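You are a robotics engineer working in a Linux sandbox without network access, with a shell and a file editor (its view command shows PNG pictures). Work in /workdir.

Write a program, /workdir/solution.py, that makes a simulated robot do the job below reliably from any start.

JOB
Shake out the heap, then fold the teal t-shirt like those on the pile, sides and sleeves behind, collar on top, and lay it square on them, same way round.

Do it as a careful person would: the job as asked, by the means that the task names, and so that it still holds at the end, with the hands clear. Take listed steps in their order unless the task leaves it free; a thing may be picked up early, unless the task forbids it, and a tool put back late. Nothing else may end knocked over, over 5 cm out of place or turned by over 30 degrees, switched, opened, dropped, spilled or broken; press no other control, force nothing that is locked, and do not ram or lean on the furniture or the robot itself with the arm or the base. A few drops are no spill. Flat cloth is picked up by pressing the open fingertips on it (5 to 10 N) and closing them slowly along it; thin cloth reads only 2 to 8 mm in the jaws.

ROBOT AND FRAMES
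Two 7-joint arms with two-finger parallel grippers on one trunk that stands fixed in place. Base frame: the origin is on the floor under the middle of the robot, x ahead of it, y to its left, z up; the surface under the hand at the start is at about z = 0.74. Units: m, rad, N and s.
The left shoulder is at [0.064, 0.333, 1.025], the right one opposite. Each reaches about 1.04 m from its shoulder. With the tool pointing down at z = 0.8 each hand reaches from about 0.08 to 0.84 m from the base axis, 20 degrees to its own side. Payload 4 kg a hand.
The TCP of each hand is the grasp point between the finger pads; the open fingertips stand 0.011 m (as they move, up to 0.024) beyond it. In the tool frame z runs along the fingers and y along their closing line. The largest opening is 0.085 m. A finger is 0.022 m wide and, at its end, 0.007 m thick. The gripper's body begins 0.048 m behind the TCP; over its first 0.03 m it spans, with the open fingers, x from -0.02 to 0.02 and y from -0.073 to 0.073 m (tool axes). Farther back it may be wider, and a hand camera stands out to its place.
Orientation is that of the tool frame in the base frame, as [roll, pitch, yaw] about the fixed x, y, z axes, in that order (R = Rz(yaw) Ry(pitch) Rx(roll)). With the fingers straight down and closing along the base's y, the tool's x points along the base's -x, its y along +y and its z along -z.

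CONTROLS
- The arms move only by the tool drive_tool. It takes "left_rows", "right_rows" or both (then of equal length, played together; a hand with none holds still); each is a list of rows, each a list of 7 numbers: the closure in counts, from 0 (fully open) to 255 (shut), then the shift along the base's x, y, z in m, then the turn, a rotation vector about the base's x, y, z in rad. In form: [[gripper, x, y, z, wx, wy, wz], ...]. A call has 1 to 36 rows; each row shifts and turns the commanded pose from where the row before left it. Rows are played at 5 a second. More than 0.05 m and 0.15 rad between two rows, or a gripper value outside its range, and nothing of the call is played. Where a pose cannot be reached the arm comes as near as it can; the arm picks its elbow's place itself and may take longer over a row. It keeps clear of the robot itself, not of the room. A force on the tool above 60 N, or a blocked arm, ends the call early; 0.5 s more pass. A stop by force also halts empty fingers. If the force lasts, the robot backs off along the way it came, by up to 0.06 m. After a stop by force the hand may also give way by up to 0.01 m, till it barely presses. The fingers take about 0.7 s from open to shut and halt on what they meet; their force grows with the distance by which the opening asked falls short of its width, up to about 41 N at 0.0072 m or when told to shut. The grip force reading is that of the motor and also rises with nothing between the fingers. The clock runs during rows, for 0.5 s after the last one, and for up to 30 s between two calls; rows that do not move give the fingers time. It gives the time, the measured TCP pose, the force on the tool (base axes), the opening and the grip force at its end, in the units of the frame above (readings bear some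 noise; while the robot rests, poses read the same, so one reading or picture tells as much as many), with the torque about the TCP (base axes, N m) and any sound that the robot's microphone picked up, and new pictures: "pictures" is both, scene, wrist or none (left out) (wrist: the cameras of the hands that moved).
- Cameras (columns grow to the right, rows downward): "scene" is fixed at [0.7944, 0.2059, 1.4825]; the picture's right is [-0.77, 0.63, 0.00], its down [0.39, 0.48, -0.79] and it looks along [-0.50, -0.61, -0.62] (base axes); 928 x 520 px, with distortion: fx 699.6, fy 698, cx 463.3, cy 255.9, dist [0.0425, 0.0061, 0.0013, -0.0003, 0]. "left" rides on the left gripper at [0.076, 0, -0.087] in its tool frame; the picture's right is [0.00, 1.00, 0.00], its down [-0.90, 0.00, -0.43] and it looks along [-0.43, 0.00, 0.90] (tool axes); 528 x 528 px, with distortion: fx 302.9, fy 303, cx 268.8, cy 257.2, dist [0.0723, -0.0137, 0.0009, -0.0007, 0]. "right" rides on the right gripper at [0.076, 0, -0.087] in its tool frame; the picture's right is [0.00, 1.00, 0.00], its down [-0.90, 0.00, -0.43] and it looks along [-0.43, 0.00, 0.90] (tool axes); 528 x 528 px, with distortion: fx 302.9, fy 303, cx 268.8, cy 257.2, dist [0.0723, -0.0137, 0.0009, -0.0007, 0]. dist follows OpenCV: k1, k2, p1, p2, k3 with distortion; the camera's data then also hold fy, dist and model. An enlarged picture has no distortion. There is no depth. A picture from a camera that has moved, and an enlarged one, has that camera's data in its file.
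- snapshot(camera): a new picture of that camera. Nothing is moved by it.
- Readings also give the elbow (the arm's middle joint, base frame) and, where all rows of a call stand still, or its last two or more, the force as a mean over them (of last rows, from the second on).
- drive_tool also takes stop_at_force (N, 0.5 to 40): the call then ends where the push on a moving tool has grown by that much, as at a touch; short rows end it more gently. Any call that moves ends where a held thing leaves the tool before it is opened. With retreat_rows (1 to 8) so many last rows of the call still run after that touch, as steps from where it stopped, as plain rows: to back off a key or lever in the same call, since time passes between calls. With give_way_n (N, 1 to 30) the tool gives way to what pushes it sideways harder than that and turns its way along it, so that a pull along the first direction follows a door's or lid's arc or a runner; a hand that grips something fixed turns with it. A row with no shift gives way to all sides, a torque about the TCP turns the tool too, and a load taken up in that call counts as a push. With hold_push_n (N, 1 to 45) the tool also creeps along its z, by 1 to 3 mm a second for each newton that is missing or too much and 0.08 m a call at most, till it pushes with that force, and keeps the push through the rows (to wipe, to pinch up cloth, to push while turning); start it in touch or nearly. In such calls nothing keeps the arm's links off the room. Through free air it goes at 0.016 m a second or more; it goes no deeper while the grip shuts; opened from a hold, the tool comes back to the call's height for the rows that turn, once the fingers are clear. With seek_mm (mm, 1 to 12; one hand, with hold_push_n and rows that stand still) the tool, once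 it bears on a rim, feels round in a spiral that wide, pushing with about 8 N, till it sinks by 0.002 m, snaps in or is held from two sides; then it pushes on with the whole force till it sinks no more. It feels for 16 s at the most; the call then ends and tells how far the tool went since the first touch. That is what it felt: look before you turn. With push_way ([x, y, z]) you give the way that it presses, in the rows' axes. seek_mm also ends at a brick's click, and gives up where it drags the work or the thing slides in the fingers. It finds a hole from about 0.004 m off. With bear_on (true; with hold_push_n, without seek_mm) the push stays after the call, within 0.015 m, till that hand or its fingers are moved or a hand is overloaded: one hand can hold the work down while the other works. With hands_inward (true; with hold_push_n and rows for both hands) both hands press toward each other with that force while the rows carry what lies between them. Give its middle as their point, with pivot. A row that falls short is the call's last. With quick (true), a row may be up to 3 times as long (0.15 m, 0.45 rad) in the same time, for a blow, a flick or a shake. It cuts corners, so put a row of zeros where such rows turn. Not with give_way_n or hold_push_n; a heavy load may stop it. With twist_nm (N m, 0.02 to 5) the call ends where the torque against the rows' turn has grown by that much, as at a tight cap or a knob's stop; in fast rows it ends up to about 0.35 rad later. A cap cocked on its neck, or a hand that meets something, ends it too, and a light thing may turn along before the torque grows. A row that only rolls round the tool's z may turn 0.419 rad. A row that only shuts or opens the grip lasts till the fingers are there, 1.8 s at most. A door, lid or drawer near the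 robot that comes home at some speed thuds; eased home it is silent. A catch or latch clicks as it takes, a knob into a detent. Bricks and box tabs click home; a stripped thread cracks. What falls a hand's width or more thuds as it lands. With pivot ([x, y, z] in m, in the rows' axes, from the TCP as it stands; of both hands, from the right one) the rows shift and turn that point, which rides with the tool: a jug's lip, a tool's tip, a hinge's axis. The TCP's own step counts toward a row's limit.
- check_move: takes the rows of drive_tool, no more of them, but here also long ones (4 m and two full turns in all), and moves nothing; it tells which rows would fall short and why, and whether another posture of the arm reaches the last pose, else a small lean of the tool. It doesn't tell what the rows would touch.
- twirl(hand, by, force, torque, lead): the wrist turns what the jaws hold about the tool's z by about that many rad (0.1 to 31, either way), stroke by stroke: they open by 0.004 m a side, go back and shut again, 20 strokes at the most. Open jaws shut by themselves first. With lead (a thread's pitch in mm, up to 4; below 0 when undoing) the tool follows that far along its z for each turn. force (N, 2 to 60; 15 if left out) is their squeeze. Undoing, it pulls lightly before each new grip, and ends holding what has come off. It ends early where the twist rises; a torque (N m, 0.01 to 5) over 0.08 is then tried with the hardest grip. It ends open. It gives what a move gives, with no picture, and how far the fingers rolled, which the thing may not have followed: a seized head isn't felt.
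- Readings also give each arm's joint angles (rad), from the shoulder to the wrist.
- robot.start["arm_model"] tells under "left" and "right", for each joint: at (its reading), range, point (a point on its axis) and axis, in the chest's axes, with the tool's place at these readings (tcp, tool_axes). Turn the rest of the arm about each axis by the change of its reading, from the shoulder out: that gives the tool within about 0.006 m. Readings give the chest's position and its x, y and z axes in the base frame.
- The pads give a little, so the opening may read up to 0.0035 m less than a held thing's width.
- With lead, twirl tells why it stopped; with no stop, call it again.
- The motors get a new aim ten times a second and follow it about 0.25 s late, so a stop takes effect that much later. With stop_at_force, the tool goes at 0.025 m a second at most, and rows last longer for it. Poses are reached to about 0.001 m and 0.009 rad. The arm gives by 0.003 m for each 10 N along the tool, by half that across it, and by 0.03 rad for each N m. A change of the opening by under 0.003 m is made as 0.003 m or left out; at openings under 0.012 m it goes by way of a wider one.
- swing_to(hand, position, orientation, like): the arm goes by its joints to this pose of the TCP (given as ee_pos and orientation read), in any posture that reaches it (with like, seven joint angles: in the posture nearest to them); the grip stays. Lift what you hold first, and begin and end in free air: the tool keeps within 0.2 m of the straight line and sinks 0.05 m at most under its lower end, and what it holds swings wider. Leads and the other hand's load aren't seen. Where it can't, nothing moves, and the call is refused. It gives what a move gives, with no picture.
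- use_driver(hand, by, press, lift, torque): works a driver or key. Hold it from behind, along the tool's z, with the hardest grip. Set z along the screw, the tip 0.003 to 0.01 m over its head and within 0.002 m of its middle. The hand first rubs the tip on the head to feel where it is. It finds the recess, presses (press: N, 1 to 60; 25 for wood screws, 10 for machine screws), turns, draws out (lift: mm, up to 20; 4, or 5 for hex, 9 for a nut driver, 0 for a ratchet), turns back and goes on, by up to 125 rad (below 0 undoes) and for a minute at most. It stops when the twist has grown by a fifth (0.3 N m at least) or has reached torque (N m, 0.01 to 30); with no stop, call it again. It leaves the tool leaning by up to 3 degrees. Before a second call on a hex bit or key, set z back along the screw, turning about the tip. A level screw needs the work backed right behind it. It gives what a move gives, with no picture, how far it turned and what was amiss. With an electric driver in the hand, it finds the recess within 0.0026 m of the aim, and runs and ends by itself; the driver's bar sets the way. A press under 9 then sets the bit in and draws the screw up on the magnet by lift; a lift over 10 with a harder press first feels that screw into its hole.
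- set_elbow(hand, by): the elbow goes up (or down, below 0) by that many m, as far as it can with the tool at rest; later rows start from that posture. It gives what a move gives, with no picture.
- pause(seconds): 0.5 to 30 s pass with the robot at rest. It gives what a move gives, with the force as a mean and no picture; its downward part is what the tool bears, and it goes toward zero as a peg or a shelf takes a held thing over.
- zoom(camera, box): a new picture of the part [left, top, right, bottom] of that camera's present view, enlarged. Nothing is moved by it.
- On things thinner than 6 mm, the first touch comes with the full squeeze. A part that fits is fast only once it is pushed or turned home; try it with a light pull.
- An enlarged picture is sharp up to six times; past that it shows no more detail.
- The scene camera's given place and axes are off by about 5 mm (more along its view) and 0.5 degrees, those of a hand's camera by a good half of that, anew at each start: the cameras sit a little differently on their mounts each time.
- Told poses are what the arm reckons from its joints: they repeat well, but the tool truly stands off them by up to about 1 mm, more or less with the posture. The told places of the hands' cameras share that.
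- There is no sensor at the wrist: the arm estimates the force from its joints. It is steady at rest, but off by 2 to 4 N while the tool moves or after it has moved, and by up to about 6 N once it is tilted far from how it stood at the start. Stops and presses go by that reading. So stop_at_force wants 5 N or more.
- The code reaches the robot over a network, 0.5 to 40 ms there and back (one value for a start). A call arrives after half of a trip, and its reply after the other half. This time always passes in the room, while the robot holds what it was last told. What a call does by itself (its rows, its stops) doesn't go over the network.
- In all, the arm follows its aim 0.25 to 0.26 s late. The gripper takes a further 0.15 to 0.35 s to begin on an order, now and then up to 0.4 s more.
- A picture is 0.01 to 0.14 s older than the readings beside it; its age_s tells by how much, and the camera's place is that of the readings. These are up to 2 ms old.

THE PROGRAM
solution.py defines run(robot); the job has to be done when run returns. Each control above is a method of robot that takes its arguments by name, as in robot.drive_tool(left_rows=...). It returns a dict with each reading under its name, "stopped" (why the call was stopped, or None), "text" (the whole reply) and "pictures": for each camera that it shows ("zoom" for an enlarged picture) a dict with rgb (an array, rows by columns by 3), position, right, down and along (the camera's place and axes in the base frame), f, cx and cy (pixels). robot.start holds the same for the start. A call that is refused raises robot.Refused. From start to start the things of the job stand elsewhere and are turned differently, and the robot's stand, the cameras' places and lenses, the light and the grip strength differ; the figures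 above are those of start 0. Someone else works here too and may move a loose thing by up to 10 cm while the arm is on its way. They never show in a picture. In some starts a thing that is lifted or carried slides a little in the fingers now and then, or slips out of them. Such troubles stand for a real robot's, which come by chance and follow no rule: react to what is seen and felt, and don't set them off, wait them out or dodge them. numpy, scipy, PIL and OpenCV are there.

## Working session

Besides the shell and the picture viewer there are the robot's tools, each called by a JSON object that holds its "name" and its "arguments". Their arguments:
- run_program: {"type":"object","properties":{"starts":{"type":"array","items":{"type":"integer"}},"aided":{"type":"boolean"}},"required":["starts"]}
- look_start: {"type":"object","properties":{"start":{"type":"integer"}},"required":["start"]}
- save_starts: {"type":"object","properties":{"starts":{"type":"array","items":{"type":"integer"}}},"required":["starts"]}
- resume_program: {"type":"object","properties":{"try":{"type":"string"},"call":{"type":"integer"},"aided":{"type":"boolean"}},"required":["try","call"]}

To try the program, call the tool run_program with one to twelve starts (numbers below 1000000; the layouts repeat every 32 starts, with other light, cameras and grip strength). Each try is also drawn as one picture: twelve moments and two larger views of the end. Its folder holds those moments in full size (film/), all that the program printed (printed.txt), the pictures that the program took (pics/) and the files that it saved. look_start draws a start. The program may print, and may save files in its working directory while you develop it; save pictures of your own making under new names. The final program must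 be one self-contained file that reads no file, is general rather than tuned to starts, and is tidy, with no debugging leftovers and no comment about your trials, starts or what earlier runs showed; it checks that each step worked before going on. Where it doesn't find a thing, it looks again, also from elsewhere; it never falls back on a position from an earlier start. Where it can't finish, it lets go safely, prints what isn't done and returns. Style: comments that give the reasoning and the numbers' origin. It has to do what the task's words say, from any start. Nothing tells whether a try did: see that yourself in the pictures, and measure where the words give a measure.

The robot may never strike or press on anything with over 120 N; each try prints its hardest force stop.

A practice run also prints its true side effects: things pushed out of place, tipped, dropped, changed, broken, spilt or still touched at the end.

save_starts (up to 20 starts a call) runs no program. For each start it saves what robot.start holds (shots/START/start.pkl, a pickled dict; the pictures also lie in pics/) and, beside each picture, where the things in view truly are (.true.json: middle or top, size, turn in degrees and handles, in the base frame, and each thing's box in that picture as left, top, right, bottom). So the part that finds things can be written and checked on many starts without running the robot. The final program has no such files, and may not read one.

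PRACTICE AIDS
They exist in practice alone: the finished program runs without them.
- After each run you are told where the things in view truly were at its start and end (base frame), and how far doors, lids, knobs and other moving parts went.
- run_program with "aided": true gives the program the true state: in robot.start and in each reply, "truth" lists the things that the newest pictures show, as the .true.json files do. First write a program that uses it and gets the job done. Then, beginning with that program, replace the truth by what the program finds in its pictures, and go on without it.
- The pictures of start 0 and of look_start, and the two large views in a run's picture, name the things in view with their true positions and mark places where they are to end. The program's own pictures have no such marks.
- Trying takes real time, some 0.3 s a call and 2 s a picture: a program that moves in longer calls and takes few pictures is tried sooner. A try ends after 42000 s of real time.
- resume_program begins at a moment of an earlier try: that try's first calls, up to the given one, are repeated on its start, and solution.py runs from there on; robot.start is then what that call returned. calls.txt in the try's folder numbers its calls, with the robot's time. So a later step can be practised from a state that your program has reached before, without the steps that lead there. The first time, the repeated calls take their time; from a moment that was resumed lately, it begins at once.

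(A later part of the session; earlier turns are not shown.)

View /workdir/v/a.png

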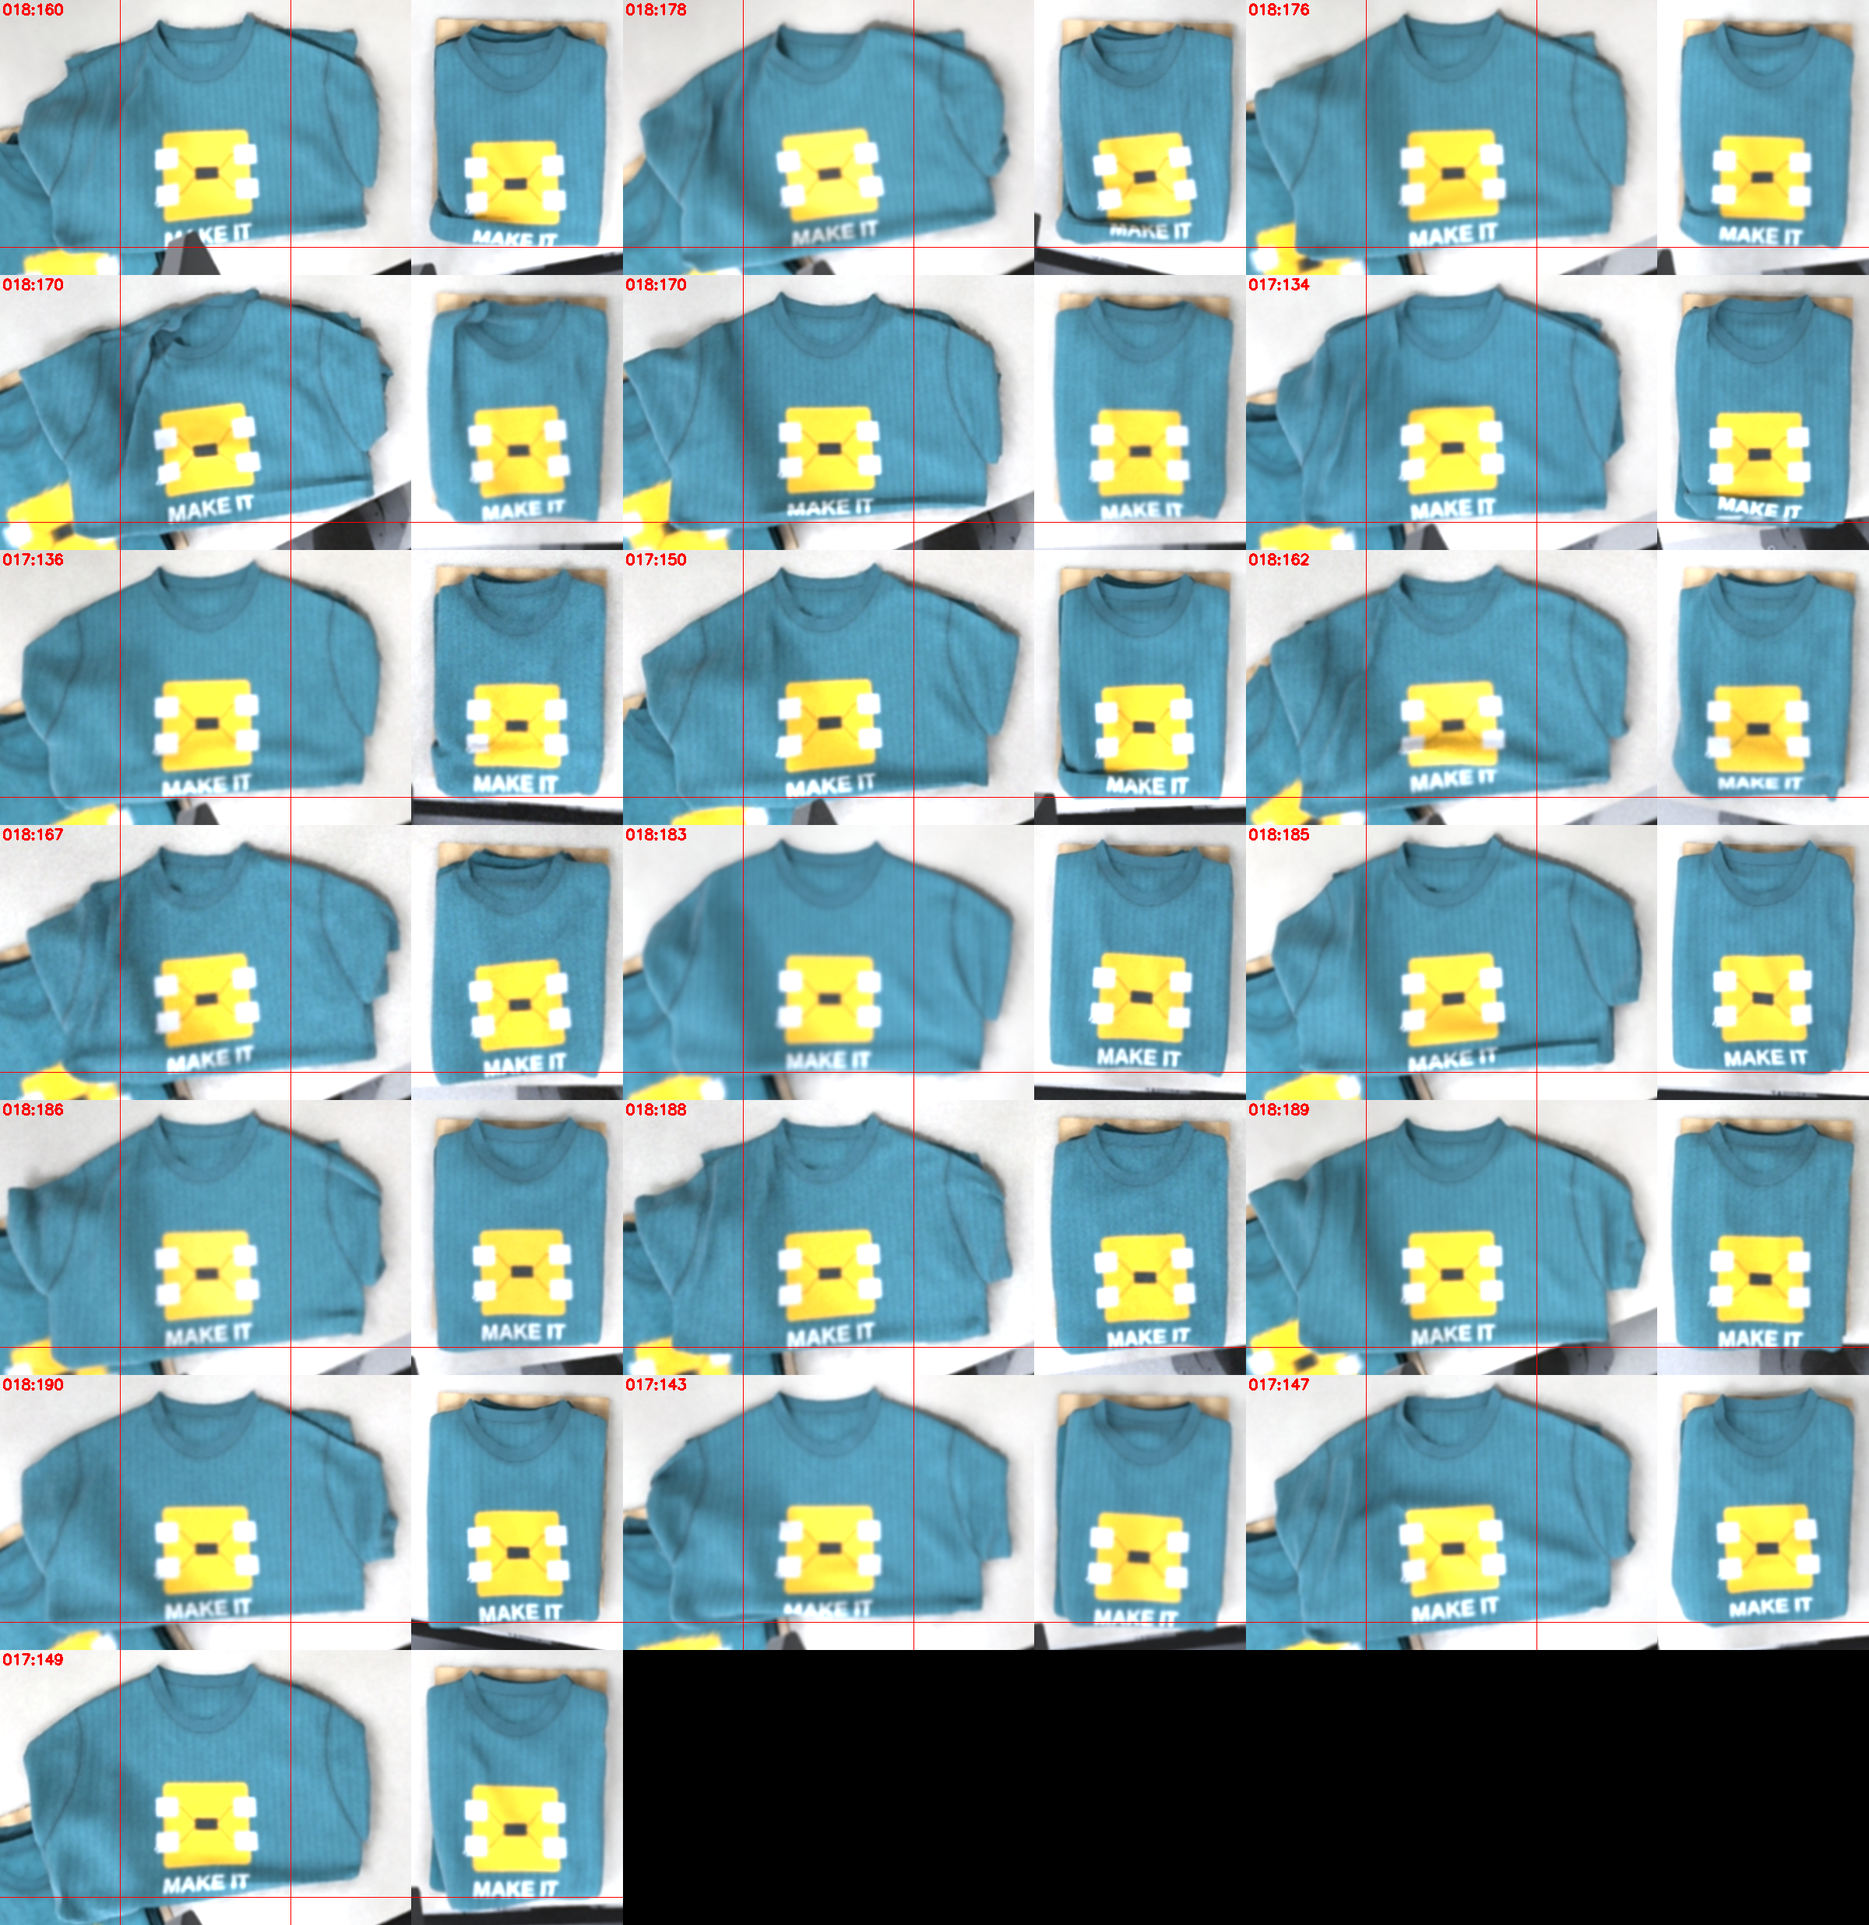

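```bash
cd /workdir; ls; wc -l fold.py solution.py; grep -n "^def \|^class \|    def " fold.py
```

```text
__pycache__
dev.py
devrun.py
dry.py
exp1.py
exp2.py
exp3.py
fold.py
logbot.py
pics
runs
shots
sim
solution.py
start0
tools
v
  1061 fold.py
  1055 solution.py
  2116 total
40:def mirrored(half):
76:class Setback(Exception):
80:def band(back, front, half_width):
85:def heading(angle):
89:def bearing(vector):
93:def wrapped(angle):
97:def placed(pose, points):
103:def own(pose, points):
116:def project(picture, points):
130:def disc(radius):
134:def area_of(outline, margin=0.0):
142:def blobs(cells, least):
149:def sample(image, points):
158:def along_edges(outline, step=0.008):
163:def is_teal(rgb):
169:def dark_lines(rgb):
178:class Photo:
181:    def __init__(self, picture, other_arm):
197:class TopView:
200:    def __init__(self, photos, height):
232:    def hide(self, cells):
238:    def matcher(self, outline):
246:    def agreement(self, outline, pose, within=0.008, match=None):
251:    def fit(self, outline, guesses):
262:    def shows_print(self):
265:    def prints(self, turn):
276:    def collar(self, pose):
286:    def clearance(self):
290:    def share(self, cells, outline):
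295:    def covered(self, outline):
298:    def creased(self, outline):
301:    def extent(self, start, angle):
307:def find_pile(photos, before):
322:def find_wall(photo, pile):
338:def spot(xy, z, yaw, tilt=0.0):
343:class Arms:
346:    def __init__(self, robot):
355:    def call(self, name, **arguments):
363:    def tcp(self, hand):
366:    def tip(self, hand):
370:    def outward(self, hand, xy):
373:    def facing(self, hand, xy, z, tilt=0.0):
377:    def pose(self, hand, point):
394:    def row(self, hand, shift=(0, 0, 0), turn=(0, 0, 0)):
397:    def rows(self, hand, points):
402:    def drive(self, rows, **options):
405:    def check_hold(self):
411:    def move(self, paths, speed=0.25, most_rows=MOST_ROWS):
444:    def still(self, hands, rows=1, **options):
448:    def open(self, hands, opening=WIDE):
453:    def close(self, hands, opening, reached, **options):
468:    def shut(self, hands):
476:    def pinch(self, targets, opening, unsure=0.0):
509:    def release(self, hands):
515:    def shake(self, hands):
519:    def photo(self, hand, picture=None):
528:    def swing(self, hand, point, inward=0.0):
538:    def unpark(self, points):
552:class Job:
553:    def __init__(self, robot):
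565:    def time_used(self):
570:    def lookouts(self):
577:    def look(self):
587:    def take_photos(self):
590:    def survey(self):
611:    def pile_area(self, margin):
615:    def by_pile(self, xy, margin):
618:    def shirt_view(self, photos, height=TABLE + 0.004):
631:    def find_shirt(self):
644:    def pinchable(self, view, margin):
652:    def nearest(self, view, xy, margin):
656:    def tip_hold(self, view, direction, inset):
668:    def pinch(self, targets, opening):
673:    def take_tip(self, hand, direction, watch):
689:    def waiting(self):
694:    def grasp(self):
698:        def thickest(view):
729:    def take_back(self, xy, hang):
740:    def take_collar(self, pose):
745:    def take_off_pile(self):
754:    def trail(self, holder):
782:    def span(self):
785:    def carry(self, span, line):
797:    def lay(self, span, depth, y, end, stretch=0.0):
816:    def free_sleeve(self, view):
831:    def take_sleeve(self):
851:    def shake_out(self):
864:    def spread_pose(self, view):
878:    def halved_pose(self, view):
885:    def squared_up(self, view, pose):
901:    def fold_across(self, view, pose):
928:    def fold_onto_pile(self, view, pose):
938:        def follow(frames):
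964:    def flaw(self):
989:    def work_on_table(self, view):
1003:    def step(self):
1023:    def put_down(self):
1039:    def run(self):
1057:def run(robot):
```

```bash
cd /workdir; sed -n 1,340p fold.py
```

```text
"""Shake out a heaped t-shirt, fold it like those on the pile and lay it on them.

Opening.  Whatever point of a shirt is held, the cloth that hangs lowest is a hem
corner or a sleeve, and from either of those it is the other one across the
diagonal.  So the hands take the lowest tip in turn; the tip is first trailed onto
the table, where one picture gives its place.  Laid down from the diagonal, the shirt
shows the sleeve above the held hem corner, and from those two it hangs flat.

Folding.  Cloth that is lifted along a line falls into a fold on that line.  The
shirt is lifted by the cross fold, which puts the hem behind, and then by one side
fold, which puts that side and sleeve behind.  The other side goes under as the shirt
is lowered onto the pile in a zigzag.

Whenever the hands are empty they look at the shirt from above, and what they see
decides the next step, so a step that fails is done again from wherever it left off.

Lengths are in m and angles in degrees.  A garment's own axes are x towards its collar
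and y to the left of that, seen from above.
"""
import time

import cv2
import numpy as np
from scipy.optimize import least_squares
from scipy.spatial.transform import Rotation

HANDS = ('left', 'right')
OTHER = {'left': 'right', 'right': 'left'}
TABLE = 0.74
PILE_TOP = TABLE + 0.044        # a board of 0.006 and two shirts of 0.019 each

# The arm's links, from its model.  Poses are planned for the fingertips, where the
# cloth leaves the hand; they stand 0.011 to 0.024 beyond the TCP.
UPPER_ARM, FOREARM, WRIST_TO_TCP, TCP_TO_TIP = 0.42, 0.314, 0.309, 0.022
WIDE = 0.085
MOST_ROWS = 6                   # in short calls a lost grip is noticed soon, and none is broken off as too slow
EMPTY = 0.0011                  # empty jaws read up to 0.0008, a single pinch of jersey 0.0014


def mirrored(half):
    half = np.array(half, float)
    return np.vstack([half, half[::-1] * [1, -1]])


# Outlines measured in pictures from above, with the middle of the print as origin.
HEM, SEAM, COLLAR = -0.405, 0.23, 0.252
CROSS_FOLD, SIDE_FOLD = -0.105, 0.137
FOLD_EDGE = CROSS_FOLD - 0.012  # the loop of a fold bulges past the line that was held
SHOULDER = (0.202, 0.222)
NECK = [(0.235, 0.085), (COLLAR, 0.072), (0.238, 0.04)]
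SLEEVE_TIP = (0.085, 0.36)
SLEEVE = [(-0.03, SEAM), (-0.048, 0.278), SLEEVE_TIP]
SHIRT = mirrored([(HEM, SEAM), *SLEEVE, SHOULDER, *NECK])
NECKLINE = mirrored([(0.222, 0.14), *NECK])
FOLDED = mirrored([(-0.109, 0.138), (0.216, 0.138), (0.228, 0.085), (0.242, 0.072), (0.23, 0.04)])
PRINT_AREA = 0.0141             # its yellow part, in square metres
DIAGONAL = 0.77                 # from a hem corner to the far sleeve
FROM_COLLAR = 0.71              # from one side of the collar to the far hem corner
FROM_INSIDE = 0.56              # from a point within the outline to the farthest corner, roughly

# A hanging corner stands out of the pleats above it by only 0.015 to 0.03, and a finger is 0.022 wide.
TIP_INSET = 0.01
# Openings for a pinch: the wider, the more layers it gathers.
TIP_OPENING, SEAM_OPENING, FOLD_OPENING = 0.035, 0.05, 0.055
PUSH = 9                        # N, within the 5 to 10 that pick up flat cloth
# Hem corner and sleeve tip are 0.51 apart, less what both grips take up.  Pulled wider the armpit
# opens and throws a ridge across the chest; held closer the collar end flops over.
SIDE_SPAN = 0.46
# A hanging shirt lands about this far behind the hands, so they go that much past a fold.
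OVERLAY = 0.05
# The collar's direction when spread (as the held side lies along y) and when halved.
SPREAD_TURN, HALVED_TURN = -75, -20
TIME_ALLOWED = 42000            # s of real time, after which a try is ended


class Setback(Exception):
    """A step did not work; the job goes on from whatever state that leaves."""


def band(back, front, half_width):
    """A rectangle across the garment."""
    return mirrored([(back, half_width), (front, half_width)])


def heading(angle):
    return np.array([np.cos(np.radians(angle)), np.sin(np.radians(angle))])


def bearing(vector):
    return np.degrees(np.arctan2(vector[1], vector[0]))


def wrapped(angle):
    return (angle + 180) % 360 - 180


def placed(pose, points):
    """Points in a garment's own axes, for the garment at pose (x, y, angle)."""
    c, s = heading(pose[2])
    return np.asarray(points, float) @ [[c, s], [-s, c]] + pose[:2]


def own(pose, points):
    """The inverse of placed."""
    c, s = heading(pose[2])
    return (np.asarray(points, float) - pose[:2]) @ [[c, -s], [s, c]]


# ------------------------------------------------------------------------ vision

CELL = 0.0025
ORIGIN = np.array([0.1, -0.85])
GRID = np.stack(np.meshgrid(np.arange(400), np.arange(600), indexing='ij'), -1) * CELL + ORIGIN


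def project(picture, points):
    """The pixels of base frame points."""
    p = points - np.asarray(picture['position'])
    depth = p @ picture['along']
    x, y = (p @ picture[axis] / np.maximum(depth, 1e-3) for axis in ('right', 'down'))
    x, y = np.clip(x, -1.6, 1.6), np.clip(y, -1.6, 1.6)     # the lens model ends there
    k1, k2, p1, p2, k3 = picture.get('dist', np.zeros(5))
    r2 = x * x + y * y
    gain = 1 + r2 * (k1 + r2 * (k2 + r2 * k3))
    u = (x * gain + 2 * p1 * x * y + p2 * (r2 + 2 * x * x)) * picture['f'] + picture['cx']
    v = (y * gain + 2 * p2 * x * y + p1 * (r2 + 2 * y * y)) * picture.get('fy', picture['f']) + picture['cy']
    return u.astype(np.float32), v.astype(np.float32)


def disc(radius):
    return cv2.getStructuringElement(cv2.MORPH_ELLIPSE, (2 * round(radius / CELL) + 1,) * 2)


def area_of(outline, margin=0.0):
    """The cells that an outline covers, grown or shrunk by a margin."""
    cells = np.zeros(GRID.shape[:2], np.uint8)
    corners = (np.asarray(outline) - ORIGIN)[:, ::-1] / CELL
    cv2.fillPoly(cells, [np.round(corners).astype(np.int32)], 1)
    return (cv2.dilate if margin > 0 else cv2.erode)(cells, disc(abs(margin))) > 0


def blobs(cells, least):
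    """The connected parts of at least that area, the largest first."""
    count, labels, stats, _ = cv2.connectedComponentsWithStats(cells.astype(np.uint8))
    sizes = stats[:, cv2.CC_STAT_AREA] * CELL ** 2
    return [labels == i for i in sorted(range(1, count), key=lambda i: -sizes[i]) if sizes[i] >= least]


def sample(image, points):
    """Values of a map at points between its cells."""
    at = np.clip((np.asarray(points) - ORIGIN) / CELL, 0, np.array(image.shape) - 1.001)
    i, j = at.astype(int).T
    a, b = (at % 1).T
    return ((image[i, j] * (1 - b) + image[i, j + 1] * b) * (1 - a)
            + (image[i + 1, j] * (1 - b) + image[i + 1, j + 1] * b) * a)


def along_edges(outline, step=0.008):
    return np.vstack([np.linspace(a, b, max(1, round(np.linalg.norm(b - a) / step)), endpoint=False)
                      for a, b in zip(outline, np.roll(outline, -1, 0))])


def is_teal(rgb):
    """Red over the other two is 0.45 to 0.7 in the teal cloth, over 0.85 elsewhere."""
    red, others = rgb[..., 0], (rgb[..., 1] + rgb[..., 2]) / 2
    return (red < 0.78 * others) & (others > red + 8)


def dark_lines(rgb):
    """Where plain cloth is 8 % darker than the 0.012 around it.  The knit's stripes make only 3 %."""
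    plain = cv2.erode(is_teal(rgb).astype(np.float32), disc(0.0075))
    light = np.log(rgb[..., 1] + rgb[..., 2]) * plain
    fine, broad = (cv2.GaussianBlur(light, (0, 0), cells) / (cv2.GaussianBlur(plain, (0, 0), cells) + 1e-6)
                   for cells in (1, 5))
    return (fine - broad) * plain < -0.08


class Photo:
    """A picture from an open hand, with what is needed to leave the robot out of it."""

    def __init__(self, picture, other_arm):
        self.picture = picture
        self.eye = np.asarray(picture['position'])
        self.other_arm = other_arm      # as balls: (middle, radius)
        rgb = cv2.GaussianBlur(np.asarray(picture['rgb'], np.float32), (0, 0), 0.8) + 1
        v, u = np.indices(rgb.shape[:2])
        u, v = (u - picture['cx']) / picture['f'], (v - picture['cy']) / picture['f']
        # The open fingers reach into the picture's lower corners, the palm into its bottom.
        clear = ~((v > 0.11) & (abs(u) > 0.31) | (v > 0.55))
        self.clear = clear.astype(np.uint8)
        # Table and walls are near grey, so they give the colour cast.
        grey = clear & (rgb.min(2) > 0.62 * rgb.max(2)) & (rgb.min(2) > 60)
        cast = np.median(rgb[grey], 0) if grey.sum() > 2000 else np.ones(3)
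        self.rgb = rgb / (cast / cast.mean()).astype(np.float32)


class TopView:
    """The photos merged into a map of the level plane at one height."""

    def __init__(self, photos, height):
        plane = np.dstack([GRID, np.full(GRID.shape[:2], height)])
        best = np.zeros(GRID.shape[:2])
        self.rgb = np.ones(plane.shape, np.float32)
        self.creases = np.zeros(best.shape, bool)
        for photo in photos:
            u, v = project(photo.picture, plane)
            ray = plane - photo.eye
            ray /= np.linalg.norm(ray, axis=2, keepdims=True)
            # The steepest view counts, since it shifts raised cloth the least.
            steep = -ray[..., 2] * cv2.remap(photo.clear, u, v, cv2.INTER_NEAREST)
            for middle, radius in photo.other_arm:
                offset = middle - photo.eye
                steep[ray @ offset > np.sqrt(max(offset @ offset - radius ** 2, 0))] = 0
            seen = cv2.remap(photo.rgb, u, v, cv2.INTER_LINEAR, borderMode=cv2.BORDER_REPLICATE)
            self.rgb[steep > best] = seen[steep > best]
            self.creases[steep > best] = dark_lines(seen)[steep > best]
            best = np.maximum(best, steep)
        self.known = best > 0.5
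        red, green, blue = self.rgb.transpose(2, 0, 1)
        teal = cv2.morphologyEx((self.known & is_teal(self.rgb)).astype(np.uint8), cv2.MORPH_OPEN, disc(CELL)) > 0
        # Yellow with cloth round it is the print; the white parts of that are holes to fill.
        yellow = self.known & (blue < 0.66 * green) & (red > green) & (red > 60)
        self.print = np.zeros_like(teal)
        for blob in blobs(yellow, 0.0004):
            rim = (cv2.dilate(blob.astype(np.uint8), disc(0.015)) > 0) & ~blob & self.known
            if teal[rim].mean() > 0.3:
                self.print |= blob
        cloth = cv2.morphologyEx((teal | self.print).astype(np.uint8), cv2.MORPH_CLOSE, disc(0.005))
        contours, _ = cv2.findContours(cloth, cv2.RETR_EXTERNAL, cv2.CHAIN_APPROX_SIMPLE)
        self.cloth = (cv2.drawContours(cloth, contours, -1, 1, -1) > 0) & self.known

    def hide(self, cells):
        self.known = self.known & ~cells
        self.cloth = self.cloth & ~cells
        self.print = self.print & ~cells
        return self

    def matcher(self, outline):
        """A function that tells for a pose which points of an outline are in view, and how far from an edge."""
        bare = cv2.dilate((self.known & ~self.cloth).astype(np.uint8), disc(CELL)) > 0
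        gap = cv2.distanceTransform((~(self.cloth & bare)).astype(np.uint8), cv2.DIST_L2, 5) * CELL
        known = cv2.erode(self.known.astype(np.uint8), disc(0.005)).astype(np.float32)
        points = along_edges(outline)
        return lambda pose: [sample(image, placed(np.asarray(pose), points)) for image in (known, gap)]

    def agreement(self, outline, pose, within=0.008, match=None):
        """The share of an outline that lies on the cloth's edges.  What can't be seen counts a little against it."""
        seen, gap = (match or self.matcher(outline))(pose)
        return (seen * np.clip(1.5 - gap / within, 0, 1)).sum() / (seen.sum() + 15)

    def fit(self, outline, guesses):
        """The pose that lays an outline on the cloth's edges, and its agreement."""
        match = self.matcher(outline)
        pose = np.array(max(guesses, key=lambda guess: self.agreement(outline, guess, 0.02, match)), float)
        for scale in (0.015, 0.004):
            seen = match(pose)[0] > 0.5
            if seen.sum() > 10:
                pose = least_squares(lambda p: match(p)[1][seen], pose, loss='cauchy', f_scale=scale,
                                     x_scale=[0.01, 0.01, 3], max_nfev=40).x
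        return pose, self.agreement(outline, pose, match=match)

    def shows_print(self):
        return self.print.sum() * CELL ** 2 > 0.1 * PRINT_AREA

    def prints(self, turn):
        """The poses of the prints that show nearly whole.  A print is square, so its angle is the one nearest turn."""
        poses = []
        closed = cv2.morphologyEx(self.print.astype(np.uint8), cv2.MORPH_CLOSE, disc(0.005))
        for blob in blobs(closed, 0.85 * PRINT_AREA):
            square = GRID[area_of(cv2.convexHull(GRID[blob].astype(np.float32))[:, 0])]
            # Raised to the fourth power, the corners all point one way.
            corners = (((square - square.mean(0)) @ [1, 1j]) ** 4).sum()
            poses.append(np.append(square.mean(0), turn + wrapped(np.angle(-corners, deg=True) - 4 * turn) / 4))
        return poses

    def collar(self, pose):
        """The collar's middle in the shirt's own axes, if its edge shows.  A smooth neckline agrees
        with the outline by 0.75, one with a corner turned in by 0.64."""
        guesses = [(*placed(pose, (x, y)), pose[2]) for x in np.linspace(-0.03, 0.015, 4)
                   for y in np.linspace(-0.04, 0.04, 9)]
        # There and back again makes a closed outline of the open line.
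        fitted, agreement = self.fit(np.vstack([NECKLINE, NECKLINE[-2:0:-1]]), guesses)
        print(f'collar {own(pose, placed(fitted, (NECK[-1][0], 0))).round(3)} {agreement:.2f}')  # DEV
        return own(pose, placed(fitted, (NECK[-1][0], 0))) if agreement > 0.6 else None

    def clearance(self):
        """How far each cell lies from bare table."""
        return cv2.distanceTransform((self.cloth | ~self.known).astype(np.uint8), cv2.DIST_L2, 5) * CELL

    def share(self, cells, outline):
        """The share of the visible area inside an outline that these cells take up."""
        inside = area_of(outline, -0.008) & self.known
        return cells[inside].sum() / max(inside.sum(), 1)

    def covered(self, outline):
        return self.share(self.cloth, outline)

    def creased(self, outline):
        return self.share(self.creases, outline)

    def extent(self, start, angle):
        """How far the cloth reaches from a point in a direction, looking no farther than 0.3."""
        steps = np.arange(0, 0.3, CELL / 2)
        return steps[sample(self.cloth, start + np.outer(steps, heading(angle))) > 0.5].max(initial=0)


def find_pile(photos, before):
    """The pose of the pile's top shirt.  Where it is hidden or has not clearly moved, the pose from before."""
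    view = TopView(photos, PILE_TOP)
    for pose in view.prints(0):
        # The print gives the pose, since the lower shirt blurs the outline; that tells where the collar is.
        agreement, pose = max((view.agreement(FOLDED, pose + [0, 0, turn], 0.012), (*pose[:2], pose[2] + turn))
                              for turn in (0, 90, 180, -90))
        whole = view.known[area_of(placed(pose, band(-0.075, 0.075, 0.075)))].all()
        moved = before is None or (np.hypot(*(pose - before)[:2]) < 0.13
                                   and agreement > view.agreement(FOLDED, before, 0.012) + 0.04)
        if whole and moved and agreement > 0.6:
            return np.array(pose)
    return before


def find_wall(photo, pile):
    """The y of the wall on the right: the longest straight step in colour that runs along x."""
    view = TopView([photo], TABLE)
    view.hide(cv2.dilate(view.cloth.astype(np.uint8), disc(0.03)) > 0)
    colour = cv2.GaussianBlur(np.log(view.rgb), (0, 0), 1)
    usable = cv2.erode(view.known.astype(np.uint8), disc(0.015)) > 0
    usable &= (abs(GRID[..., 0] - pile[0] - 0.25) < 0.3) & (abs(GRID[..., 1] - pile[1] + 0.7) < 0.17)
    # Shadows change the brightness gradually and leave the tint, so the tint weighs more.
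    step = np.roll(colour, 2, 1) - np.roll(colour, -2, 1)
    step = np.dstack([step.mean(2), 4 * (step[..., 0] - step[..., 2])]) * usable[..., None]
    strength = np.linalg.norm(step.sum(0), axis=1) / (usable.sum(0) + 30)
    return GRID[0, strength.argmax(), 1] if strength.max() > 0.04 else None


# ------------------------------------------------------------------------ motion

def spot(xy, z, yaw, tilt=0.0):
    """A waypoint: the fingertips' place, the camera's side, and the outward tilt that is wanted."""
    return np.array([xy[0], xy[1], z, yaw, tilt], float)
```

```bash
cd /workdir; sed -n 340,700p fold.py
```

```text
    return np.array([xy[0], xy[1], z, yaw, tilt], float)


class Arms:
    """Moves the hands along waypoints and watches what they hold."""

    def __init__(self, robot):
        self.robot = robot
        self.state = dict(robot.start)
        chest = np.array(self.state['chest position'])
        self.shoulder = {hand: chest + self.state['arm_model'][hand]['point'][1] for hand in HANDS}
        self.opening = dict.fromkeys(HANDS, WIDE)
        self.holding = set()
        self.at = {}

    def call(self, name, **arguments):
        try:
            reply = getattr(self.robot, name)(**arguments)
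        except self.robot.Refused as refusal:
            reply = dict(self.robot.pause(seconds=0.5), stopped=f'refused: {refusal}')
        self.state.update(reply)
        return reply

    def tcp(self, hand):
        return np.array(self.state[hand + '_ee_pos']), Rotation.from_euler('xyz', self.state[hand + '_orientation'])

    def tip(self, hand):
        position, turn = self.tcp(hand)
        return position + turn.apply([0, 0, TCP_TO_TIP])

    def outward(self, hand, xy):
        return bearing(np.asarray(xy) - self.shoulder[hand][:2])

    def facing(self, hand, xy, z, tilt=0.0):
        """A waypoint with the camera on the far side, where the wrist is in the middle of its range."""
        return spot(xy, z, self.outward(hand, xy), tilt)

    def pose(self, hand, point):
        """The TCP pose for a waypoint.  The tool tilts in the arm's plane, as little as the joints allow."""
        offset = point[:3] - self.shoulder[hand]
        tilt = np.radians(np.arange(-25, 95, 0.25))
        out = np.hypot(*offset[:2]) - (WRIST_TO_TCP + TCP_TO_TIP) * np.sin(tilt)
        up = offset[2] + (WRIST_TO_TCP + TCP_TO_TIP) * np.cos(tilt)
        span = np.hypot(out, up)
        forearm = np.arctan2(out, up) + np.arccos(
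            np.clip((span ** 2 + FOREARM ** 2 - UPPER_ARM ** 2) / (2 * span * FOREARM), -1, 1))
        # The elbow allows spans from 0.24 to 0.73 and the wrist bends by 2.04 rad; keep some reserve.
        beyond = (np.maximum(span - 0.70, 0) + np.maximum(0.26 - span, 0)
                  + 0.2 * np.maximum(np.pi - tilt - forearm - 1.92, 0))
        tilt = tilt[np.argmin(100 * beyond + abs(tilt - np.radians(point[4])))]
        axis = np.append(heading(bearing(offset) - 90), 0)
        turn = Rotation.from_rotvec(axis * tilt) * Rotation.from_euler('xz', [180, point[3]], degrees=True)
        return point[:3] - turn.apply([0, 0, TCP_TO_TIP]), turn

    def row(self, hand, shift=(0, 0, 0), turn=(0, 0, 0)):
        return [float(value) for value in (255 * max(1 - self.opening[hand] / WIDE, 0), *shift, *turn)]

    def rows(self, hand, points):
        """The rows that lead from where the hand stands through these waypoints."""
        poses = [self.tcp(hand)] + [self.pose(hand, point) for point in points]
        return [self.row(hand, q - p, (s * r.inv()).as_rotvec()) for (p, r), (q, s) in zip(poses, poses[1:])]

    def drive(self, rows, **options):
        return self.call('drive_tool', **{hand + '_rows': rows[hand] for hand in rows}, **options)

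    def check_hold(self):
        lost = {hand for hand in self.holding if self.state[hand + '_width'] < EMPTY}
        self.holding -= lost
        if lost:
            raise Setback('no cloth in the %s hand' % ' and '.join(sorted(lost)))

    def move(self, paths, speed=0.25, most_rows=MOST_ROWS):
        """Take each hand through its waypoints; the hands reach their nth waypoints together."""
        track = {hand: [self.at[hand]] for hand in paths}
        for leg in range(max(map(len, paths.values()))):
            ends = {hand: (track[hand][-1], path[min(leg, len(path) - 1)]) for hand, path in paths.items()}
            length = max(np.linalg.norm((b - a)[:3]) for a, b in ends.values())
            for count in range(int(length / (0.2 * speed) + 1), 80):
                points = {hand: np.linspace(a, b, count + 1) for hand, (a, b) in ends.items()}
                turns = [Rotation.concatenate([self.pose(hand, p)[1] for p in points[hand]]) for hand in paths]
                if max((turn[1:] * turn[:-1].inv()).magnitude().max() for turn in turns) < 0.28:
                    break
            for hand in paths:
                track[hand] += list(points[hand][1:])
        done, last, stops = 0, len(track[hand]) - 1, 0
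        while done < last:
            upto = done + int(np.ceil((last - done) / np.ceil((last - done) / most_rows)))
            rows = {hand: self.rows(hand, track[hand][done + 1:upto + 1]) for hand in paths}
            steps = np.vstack(list(rows.values()))
            quick = (np.linalg.norm(steps[:, 1:4], axis=1).max() > 0.0499
                     or np.linalg.norm(steps[:, 4:], axis=1).max() > 0.1499)
            stopped = self.drive(rows, quick=bool(quick))['stopped']
            misses = [sum(np.linalg.norm(track[hand][i][:3] - self.tip(hand)) for hand in paths)
                      for i in range(done + 1, upto + 1)]
            # A row that can't be reached also ends a call, without counting as a stop.
            stopped = stopped or misses[-1] > 0.03 and 'a hand fell short of its aim'
            done = done + 1 + int(np.argmin(misses)) if stopped else upto
            stops += bool(stopped)
            for hand in paths:
                self.at[hand] = np.append(self.tip(hand), track[hand][done][3:]) if stopped else track[hand][done]
            self.check_hold()
            if stopped and (stops > 3 or 'force' in stopped or 'block' in stopped):
                raise Setback(stopped)

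    def still(self, hands, rows=1, **options):
        """Open the fingers or press, with no shift of the hands' own."""
        self.drive({hand: [self.row(hand)] * rows for hand in hands}, **options)

    def open(self, hands, opening=WIDE):
        """The fingers open with the next rows."""
        self.opening.update(dict.fromkeys(hands, opening))
        self.holding -= set(hands)

    def close(self, hands, opening, reached, **options):
        """Close the fingers towards an opening.  Tells whether they got within reached, without a stop.

        A row that only works the grip waits for the fingers to come to rest, which in soft cloth can
        take so long that the controller breaks the call off.  Rows that quiver by 0.0012 don't wait.
        """
        self.opening.update(dict.fromkeys(hands, opening))
        rows = {hand: [self.row(hand, (0.0012, 0, 0)), self.row(hand, (-0.0012, 0, 0))] * 2 for hand in hands}
        for _ in range(5):
            if self.drive(rows, **options)['stopped']:
                return False
            if max(self.state[hand + '_width'] for hand in hands) < reached:
                return True
        return False

    def shut(self, hands):
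        """Shut the fingers and check that they hold cloth, of which a thick wad reads 0.009."""
        for _ in range(2):
            if self.close(hands, 0, 0.011):
                break
        self.holding |= set(hands)
        self.check_hold()

    def pinch(self, targets, opening, unsure=0.0):
        """Pick up flat cloth: press the open fingertips on it at the targets and close them along it.

        Where something may stand higher than the targets, by unsure, the hands feel their way down.
        """
        self.opening.update(dict.fromkeys(targets, opening))
        paths = {}
        for hand, point in targets.items():
            # The fingertips draw back as they open, and tilted ones touch with an edge first.
            slant = np.linalg.norm(self.pose(hand, point)[1].apply([0, 0, 1])[:2])
            gap = 0.0105 - 0.013 * (opening / WIDE) ** 2 + 0.011 * slant + unsure
            paths[hand] = [point + [0, 0, gap + height, 0, 0] for height in (0.08, 0.04, 0.012, 0)]
        self.move(paths, 0.4)
        if unsure:
            depths = np.linspace(0, unsure, int(unsure / 0.02) + 2)[1:]
            self.drive({hand: self.rows(hand, [path[-1] - [0, 0, depth, 0, 0] for depth in depths])
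                        for hand, path in paths.items()}, stop_at_force=7)
        press = dict(hold_push_n=PUSH, push_way=[0, 0, -1])
        for _ in range(8):
            self.still(targets, 4, **press)
            if min(self.state[hand + '_contact_force'][2] for hand in targets) < PUSH - 3.5:
                continue
            # The push is kept down to 0.013, since to a smaller opening the jaws go by way of a wider one.
            if self.close(targets, 0.013, 0.017, **press):
                break
            # Fingers that stick and slip read as a dropped thing; press again from where they stand.
            self.opening.update({hand: max(self.state[hand + '_width'], 0.013) for hand in targets})
        else:
            raise Setback('the fingers found nothing to press on')
        for hand in targets:
            self.at[hand] = np.append(self.tip(hand), self.at[hand][3:])
        self.shut(targets)

    def release(self, hands):
        """Open only a little, so that the fingers don't push the cloth about, and rise."""
        self.open(hands, 0.035)
        self.still(hands)
        self.move({hand: [self.at[hand] + [0, 0, 0.1, 0, 0]] for hand in hands})

    def shake(self, hands):
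        stroke = np.array([0, 0, 0.1, 0, 0])
        self.move({hand: [self.at[hand] - stroke, self.at[hand]] * 2 + [self.at[hand]] * 2 for hand in hands}, 0.55)

    def photo(self, hand, picture=None):
        other = OTHER[hand]
        tcp, turn = self.tcp(other)
        joints = [self.shoulder[other], np.array(self.state[other + '_elbow']),
                  tcp - turn.apply([0, 0, WRIST_TO_TCP]), tcp - turn.apply([0, 0, 0.02])]
        balls = [(point, 0.06) for a, b in zip(joints, joints[1:]) for point in np.linspace(a, b, 10)]
        balls += [(tcp + turn.apply(place), 0.05) for place in ([0.08, 0, -0.11], [0, 0.04, -0.06], [0, -0.04, -0.06])]
        return Photo(picture or self.call('snapshot', camera=hand)['pictures'][hand], balls)

    def swing(self, hand, point, inward=0.0):
        """Go by the joints into the working posture: elbow up, or turned inward by so many rad.

        Rows let the elbow drift, by 0.1 sideways when the hand makes half a turn.
        """
        position, turn = self.pose(hand, point)
        self.call('swing_to', hand=hand, position=position.tolist(), orientation=turn.as_euler('xyz').tolist(),
                  like=[inward, 0.3, inward, 1.2, 0, 1.2, 0])
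        self.at[hand] = np.append(self.tip(hand), point[3:])

    def unpark(self, points):
        """From the start posture, which has the cameras on the near side, to the working one."""
        rows = {}
        for hand, y in zip(HANDS, (0.15, -0.26)):
            # Half a turn swings the camera past the hand's right, so first get clear of the wall.
            shift = (np.array([0.45, y, 1.15]) - self.tcp(hand)[0]) / 8
            rows[hand] = [self.row(hand, shift)] * 8
        self.drive(rows, quick=True)
        for hand, point in points.items():
            self.swing(hand, point)


# ----------------------------------------------------------------------- the job

class Job:
    def __init__(self, robot):
        self.arms = Arms(robot)
        self.began = time.monotonic()
        self.photos = []
        self.pile = None        # pose of the print on the pile's top shirt
        self.wall = None        # y of the wall
        self.right = None       # y where the working strip ends on the wall's side
        self.near = None        # x where it ends on the robot's side
        self.hang = DIAGONAL    # how far the shirt is expected to hang from the hand that holds it
        self.setbacks = 0       # in a row
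        self.on_pile = False

    def time_used(self):
        return (time.monotonic() - self.began) / TIME_ALLOWED

    # -- looking

    def lookouts(self):
        """Both cameras about 0.65 above the table, one over the pile and one over the strip beside it."""
        left, right = (0.5, 0.2), (0.53, -0.25)
        if self.right is not None:
            left, right = (max(self.pile[0] + 0.05, 0.42), self.pile[1]), (0.53, self.right + 0.26)
        return {'left': spot(left, 1.25, 0, 15), 'right': spot(right, 1.28, 0, 17)}

    def look(self):
        arms = self.arms
        arms.open(HANDS)
        # Outward first: rising close to the shoulder would throw the elbow round.
        arms.move({hand: [spot(lookout, min(arms.at[hand][2] + 0.15, lookout[2]), 0, 5)]
                   for hand, lookout in self.lookouts().items()}, 0.45)
        for hand, lookout in self.lookouts().items():
            arms.swing(hand, lookout)
        self.take_photos()

    def take_photos(self):
        self.photos = [self.arms.photo(hand) for hand in HANDS]

    def survey(self):
        """Find the pile and the wall, which bound the strip of table that is free to work on."""
        arms = self.arms
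        arms.unpark(self.lookouts())
        for xy in (None, (0.42, 0.05), (0.42, 0.35), (0.62, 0.2)):
            if xy:
                arms.move({'left': [spot(xy, 1.2, 0, 15)]}, 0.4)
            self.take_photos()
            self.pile = find_pile(self.photos, None)
            if self.pile is not None:
                break
        else:
            raise LookupError('the pile of folded shirts was not found')
        wall = find_wall(self.photos[1], self.pile)
        # If it isn't seen, allow no more room than the shirt needs.
        self.wall = self.pile[1] - 0.66 if wall is None else wall
        # Farther from the pile than 0.70 the left arm could not help.
        self.right = max(self.wall, self.pile[1] - 0.70)
        # The pile stands at the table's edge, and the hands come no nearer than 0.26.
        self.near = max(0.26, self.pile[0] - 0.17)

    def pile_area(self, margin):
        """The pile with its board and the shirt below, which stand out by up to 0.015."""
        return area_of(placed(self.pile, band(-0.12, 0.27, 0.153)), margin)

    def by_pile(self, xy, margin):
        return sample(self.pile_area(margin), [xy])[0] > 0.5

    def shirt_view(self, photos, height=TABLE + 0.004):
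        """The map without the pile, which has the shirt's colour, and with the shirt as its only cloth."""
        view = TopView(photos, height).hide(self.pile_area(0.015))
        # Seen at a slant, the pile's top also hides or mimics cloth beside it.
        corners = np.c_[placed(self.pile, band(-0.12, 0.26, 0.15)), np.full(4, PILE_TOP)]
        for photo in photos:
            stretch = (photo.eye[2] - height) / (photo.eye[2] - PILE_TOP)
            view.hide(area_of((photo.eye + (corners - photo.eye) * stretch)[:, :2], 0.005))
        parts = blobs(view.cloth, 0.004)
        if not parts:
            raise Setback('the shirt is not in view')
        return view.hide(view.cloth & ~parts[0])

    def find_shirt(self):
        """The map of the shirt, or None if it lies on the pile."""
        for shift in (None, (0.17, 0.1), (-0.08, 0.15)):
            if shift:
                self.arms.move({hand: [lookout + [*shift, 0, 0, 0]] for hand, lookout in self.lookouts().items()}, 0.4)
                self.photos += [self.arms.photo(hand) for hand in HANDS]
            try:
                return self.shirt_view(self.photos)
            except Setback:
                pass
        if not self.flaw():
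            raise LookupError('the shirt is nowhere on the table')

    def pinchable(self, view, margin):
        """The points of cloth, that far from its edge, where the open fingers have room and table under them."""
        room = ~self.pile_area(0.025) & (GRID[..., 1] > self.wall + 0.085) & (GRID[..., 0] > self.near)
        points = GRID[view.cloth & room & (view.clearance() > margin)]
        if not len(points):
            raise Setback('no part of the shirt can be pinched')
        return points

    def nearest(self, view, xy, margin):
        points = self.pinchable(view, margin)
        return points[np.linalg.norm(points - xy, axis=1).argmin()]

    def tip_hold(self, view, direction, inset):
        """The point that far inside the tip of cloth that reaches farthest in a direction."""
        points = GRID[cv2.morphologyEx(view.cloth.astype(np.uint8), cv2.MORPH_OPEN, disc(CELL)) > 0]
        if not len(points):
            raise Setback('no tip of the shirt is in view')
        tip = points[np.argmax(points @ direction)]
        # Half-way round a small arc about the tip lies the middle of the cloth behind it.
        arc = points[abs(np.linalg.norm(points - tip, axis=1) - 0.02) < CELL]
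        return self.nearest(view, tip + inset * heading(bearing(arc.mean(0) - tip if len(arc) else -direction)), 0)

    # -- taking hold

    def pinch(self, targets, opening):
        """Near the pile a finger might come down on its edge."""
        near_pile = any(self.by_pile(point[:2], 0.05) for point in targets.values())
        self.arms.pinch(targets, opening, PILE_TOP - TABLE if near_pile else 0)

    def take_tip(self, hand, direction, watch):
        """Look from watch and pinch the tip that reaches farthest in a direction; after a miss, a little deeper."""
        arms = self.arms
        for misses in range(3):
            arms.open([hand])
            if np.linalg.norm(arms.at[hand] - watch) > 0.01:
                arms.move({hand: [watch]}, 0.4)
            xy = self.tip_hold(self.shirt_view([arms.photo(hand)], TABLE + 0.006), direction, TIP_INSET + 0.01 * misses)
            if OTHER[hand] in arms.holding and np.linalg.norm(xy - arms.at[OTHER[hand]][:2]) < 0.19:
                raise Setback('the tip lies too close to the hand that holds the shirt')
            try:
                return self.pinch({hand: arms.facing(hand, xy, TABLE)}, TIP_OPENING + 0.008 * misses)
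            except Setback:
                if misses == 2:
                    raise

    def waiting(self):
        """Where each hand is out of the other's way."""
        return {'left': [spot((0.5, self.pile[1] + 0.08), 1.15, -30, 15)],
                'right': [spot((0.68, self.right + 0.11), 1.15, 0, 15)]}

    def grasp(self):
        """The right hand takes the shirt from the table, however it lies."""
        arms = self.arms

        def thickest(view):
            # The open hand is 0.073 wide on either side.
            depth = view.clearance() * view.cloth * np.where(GRID[..., 1] < self.wall + 0.11, 1e-3, 1)
```

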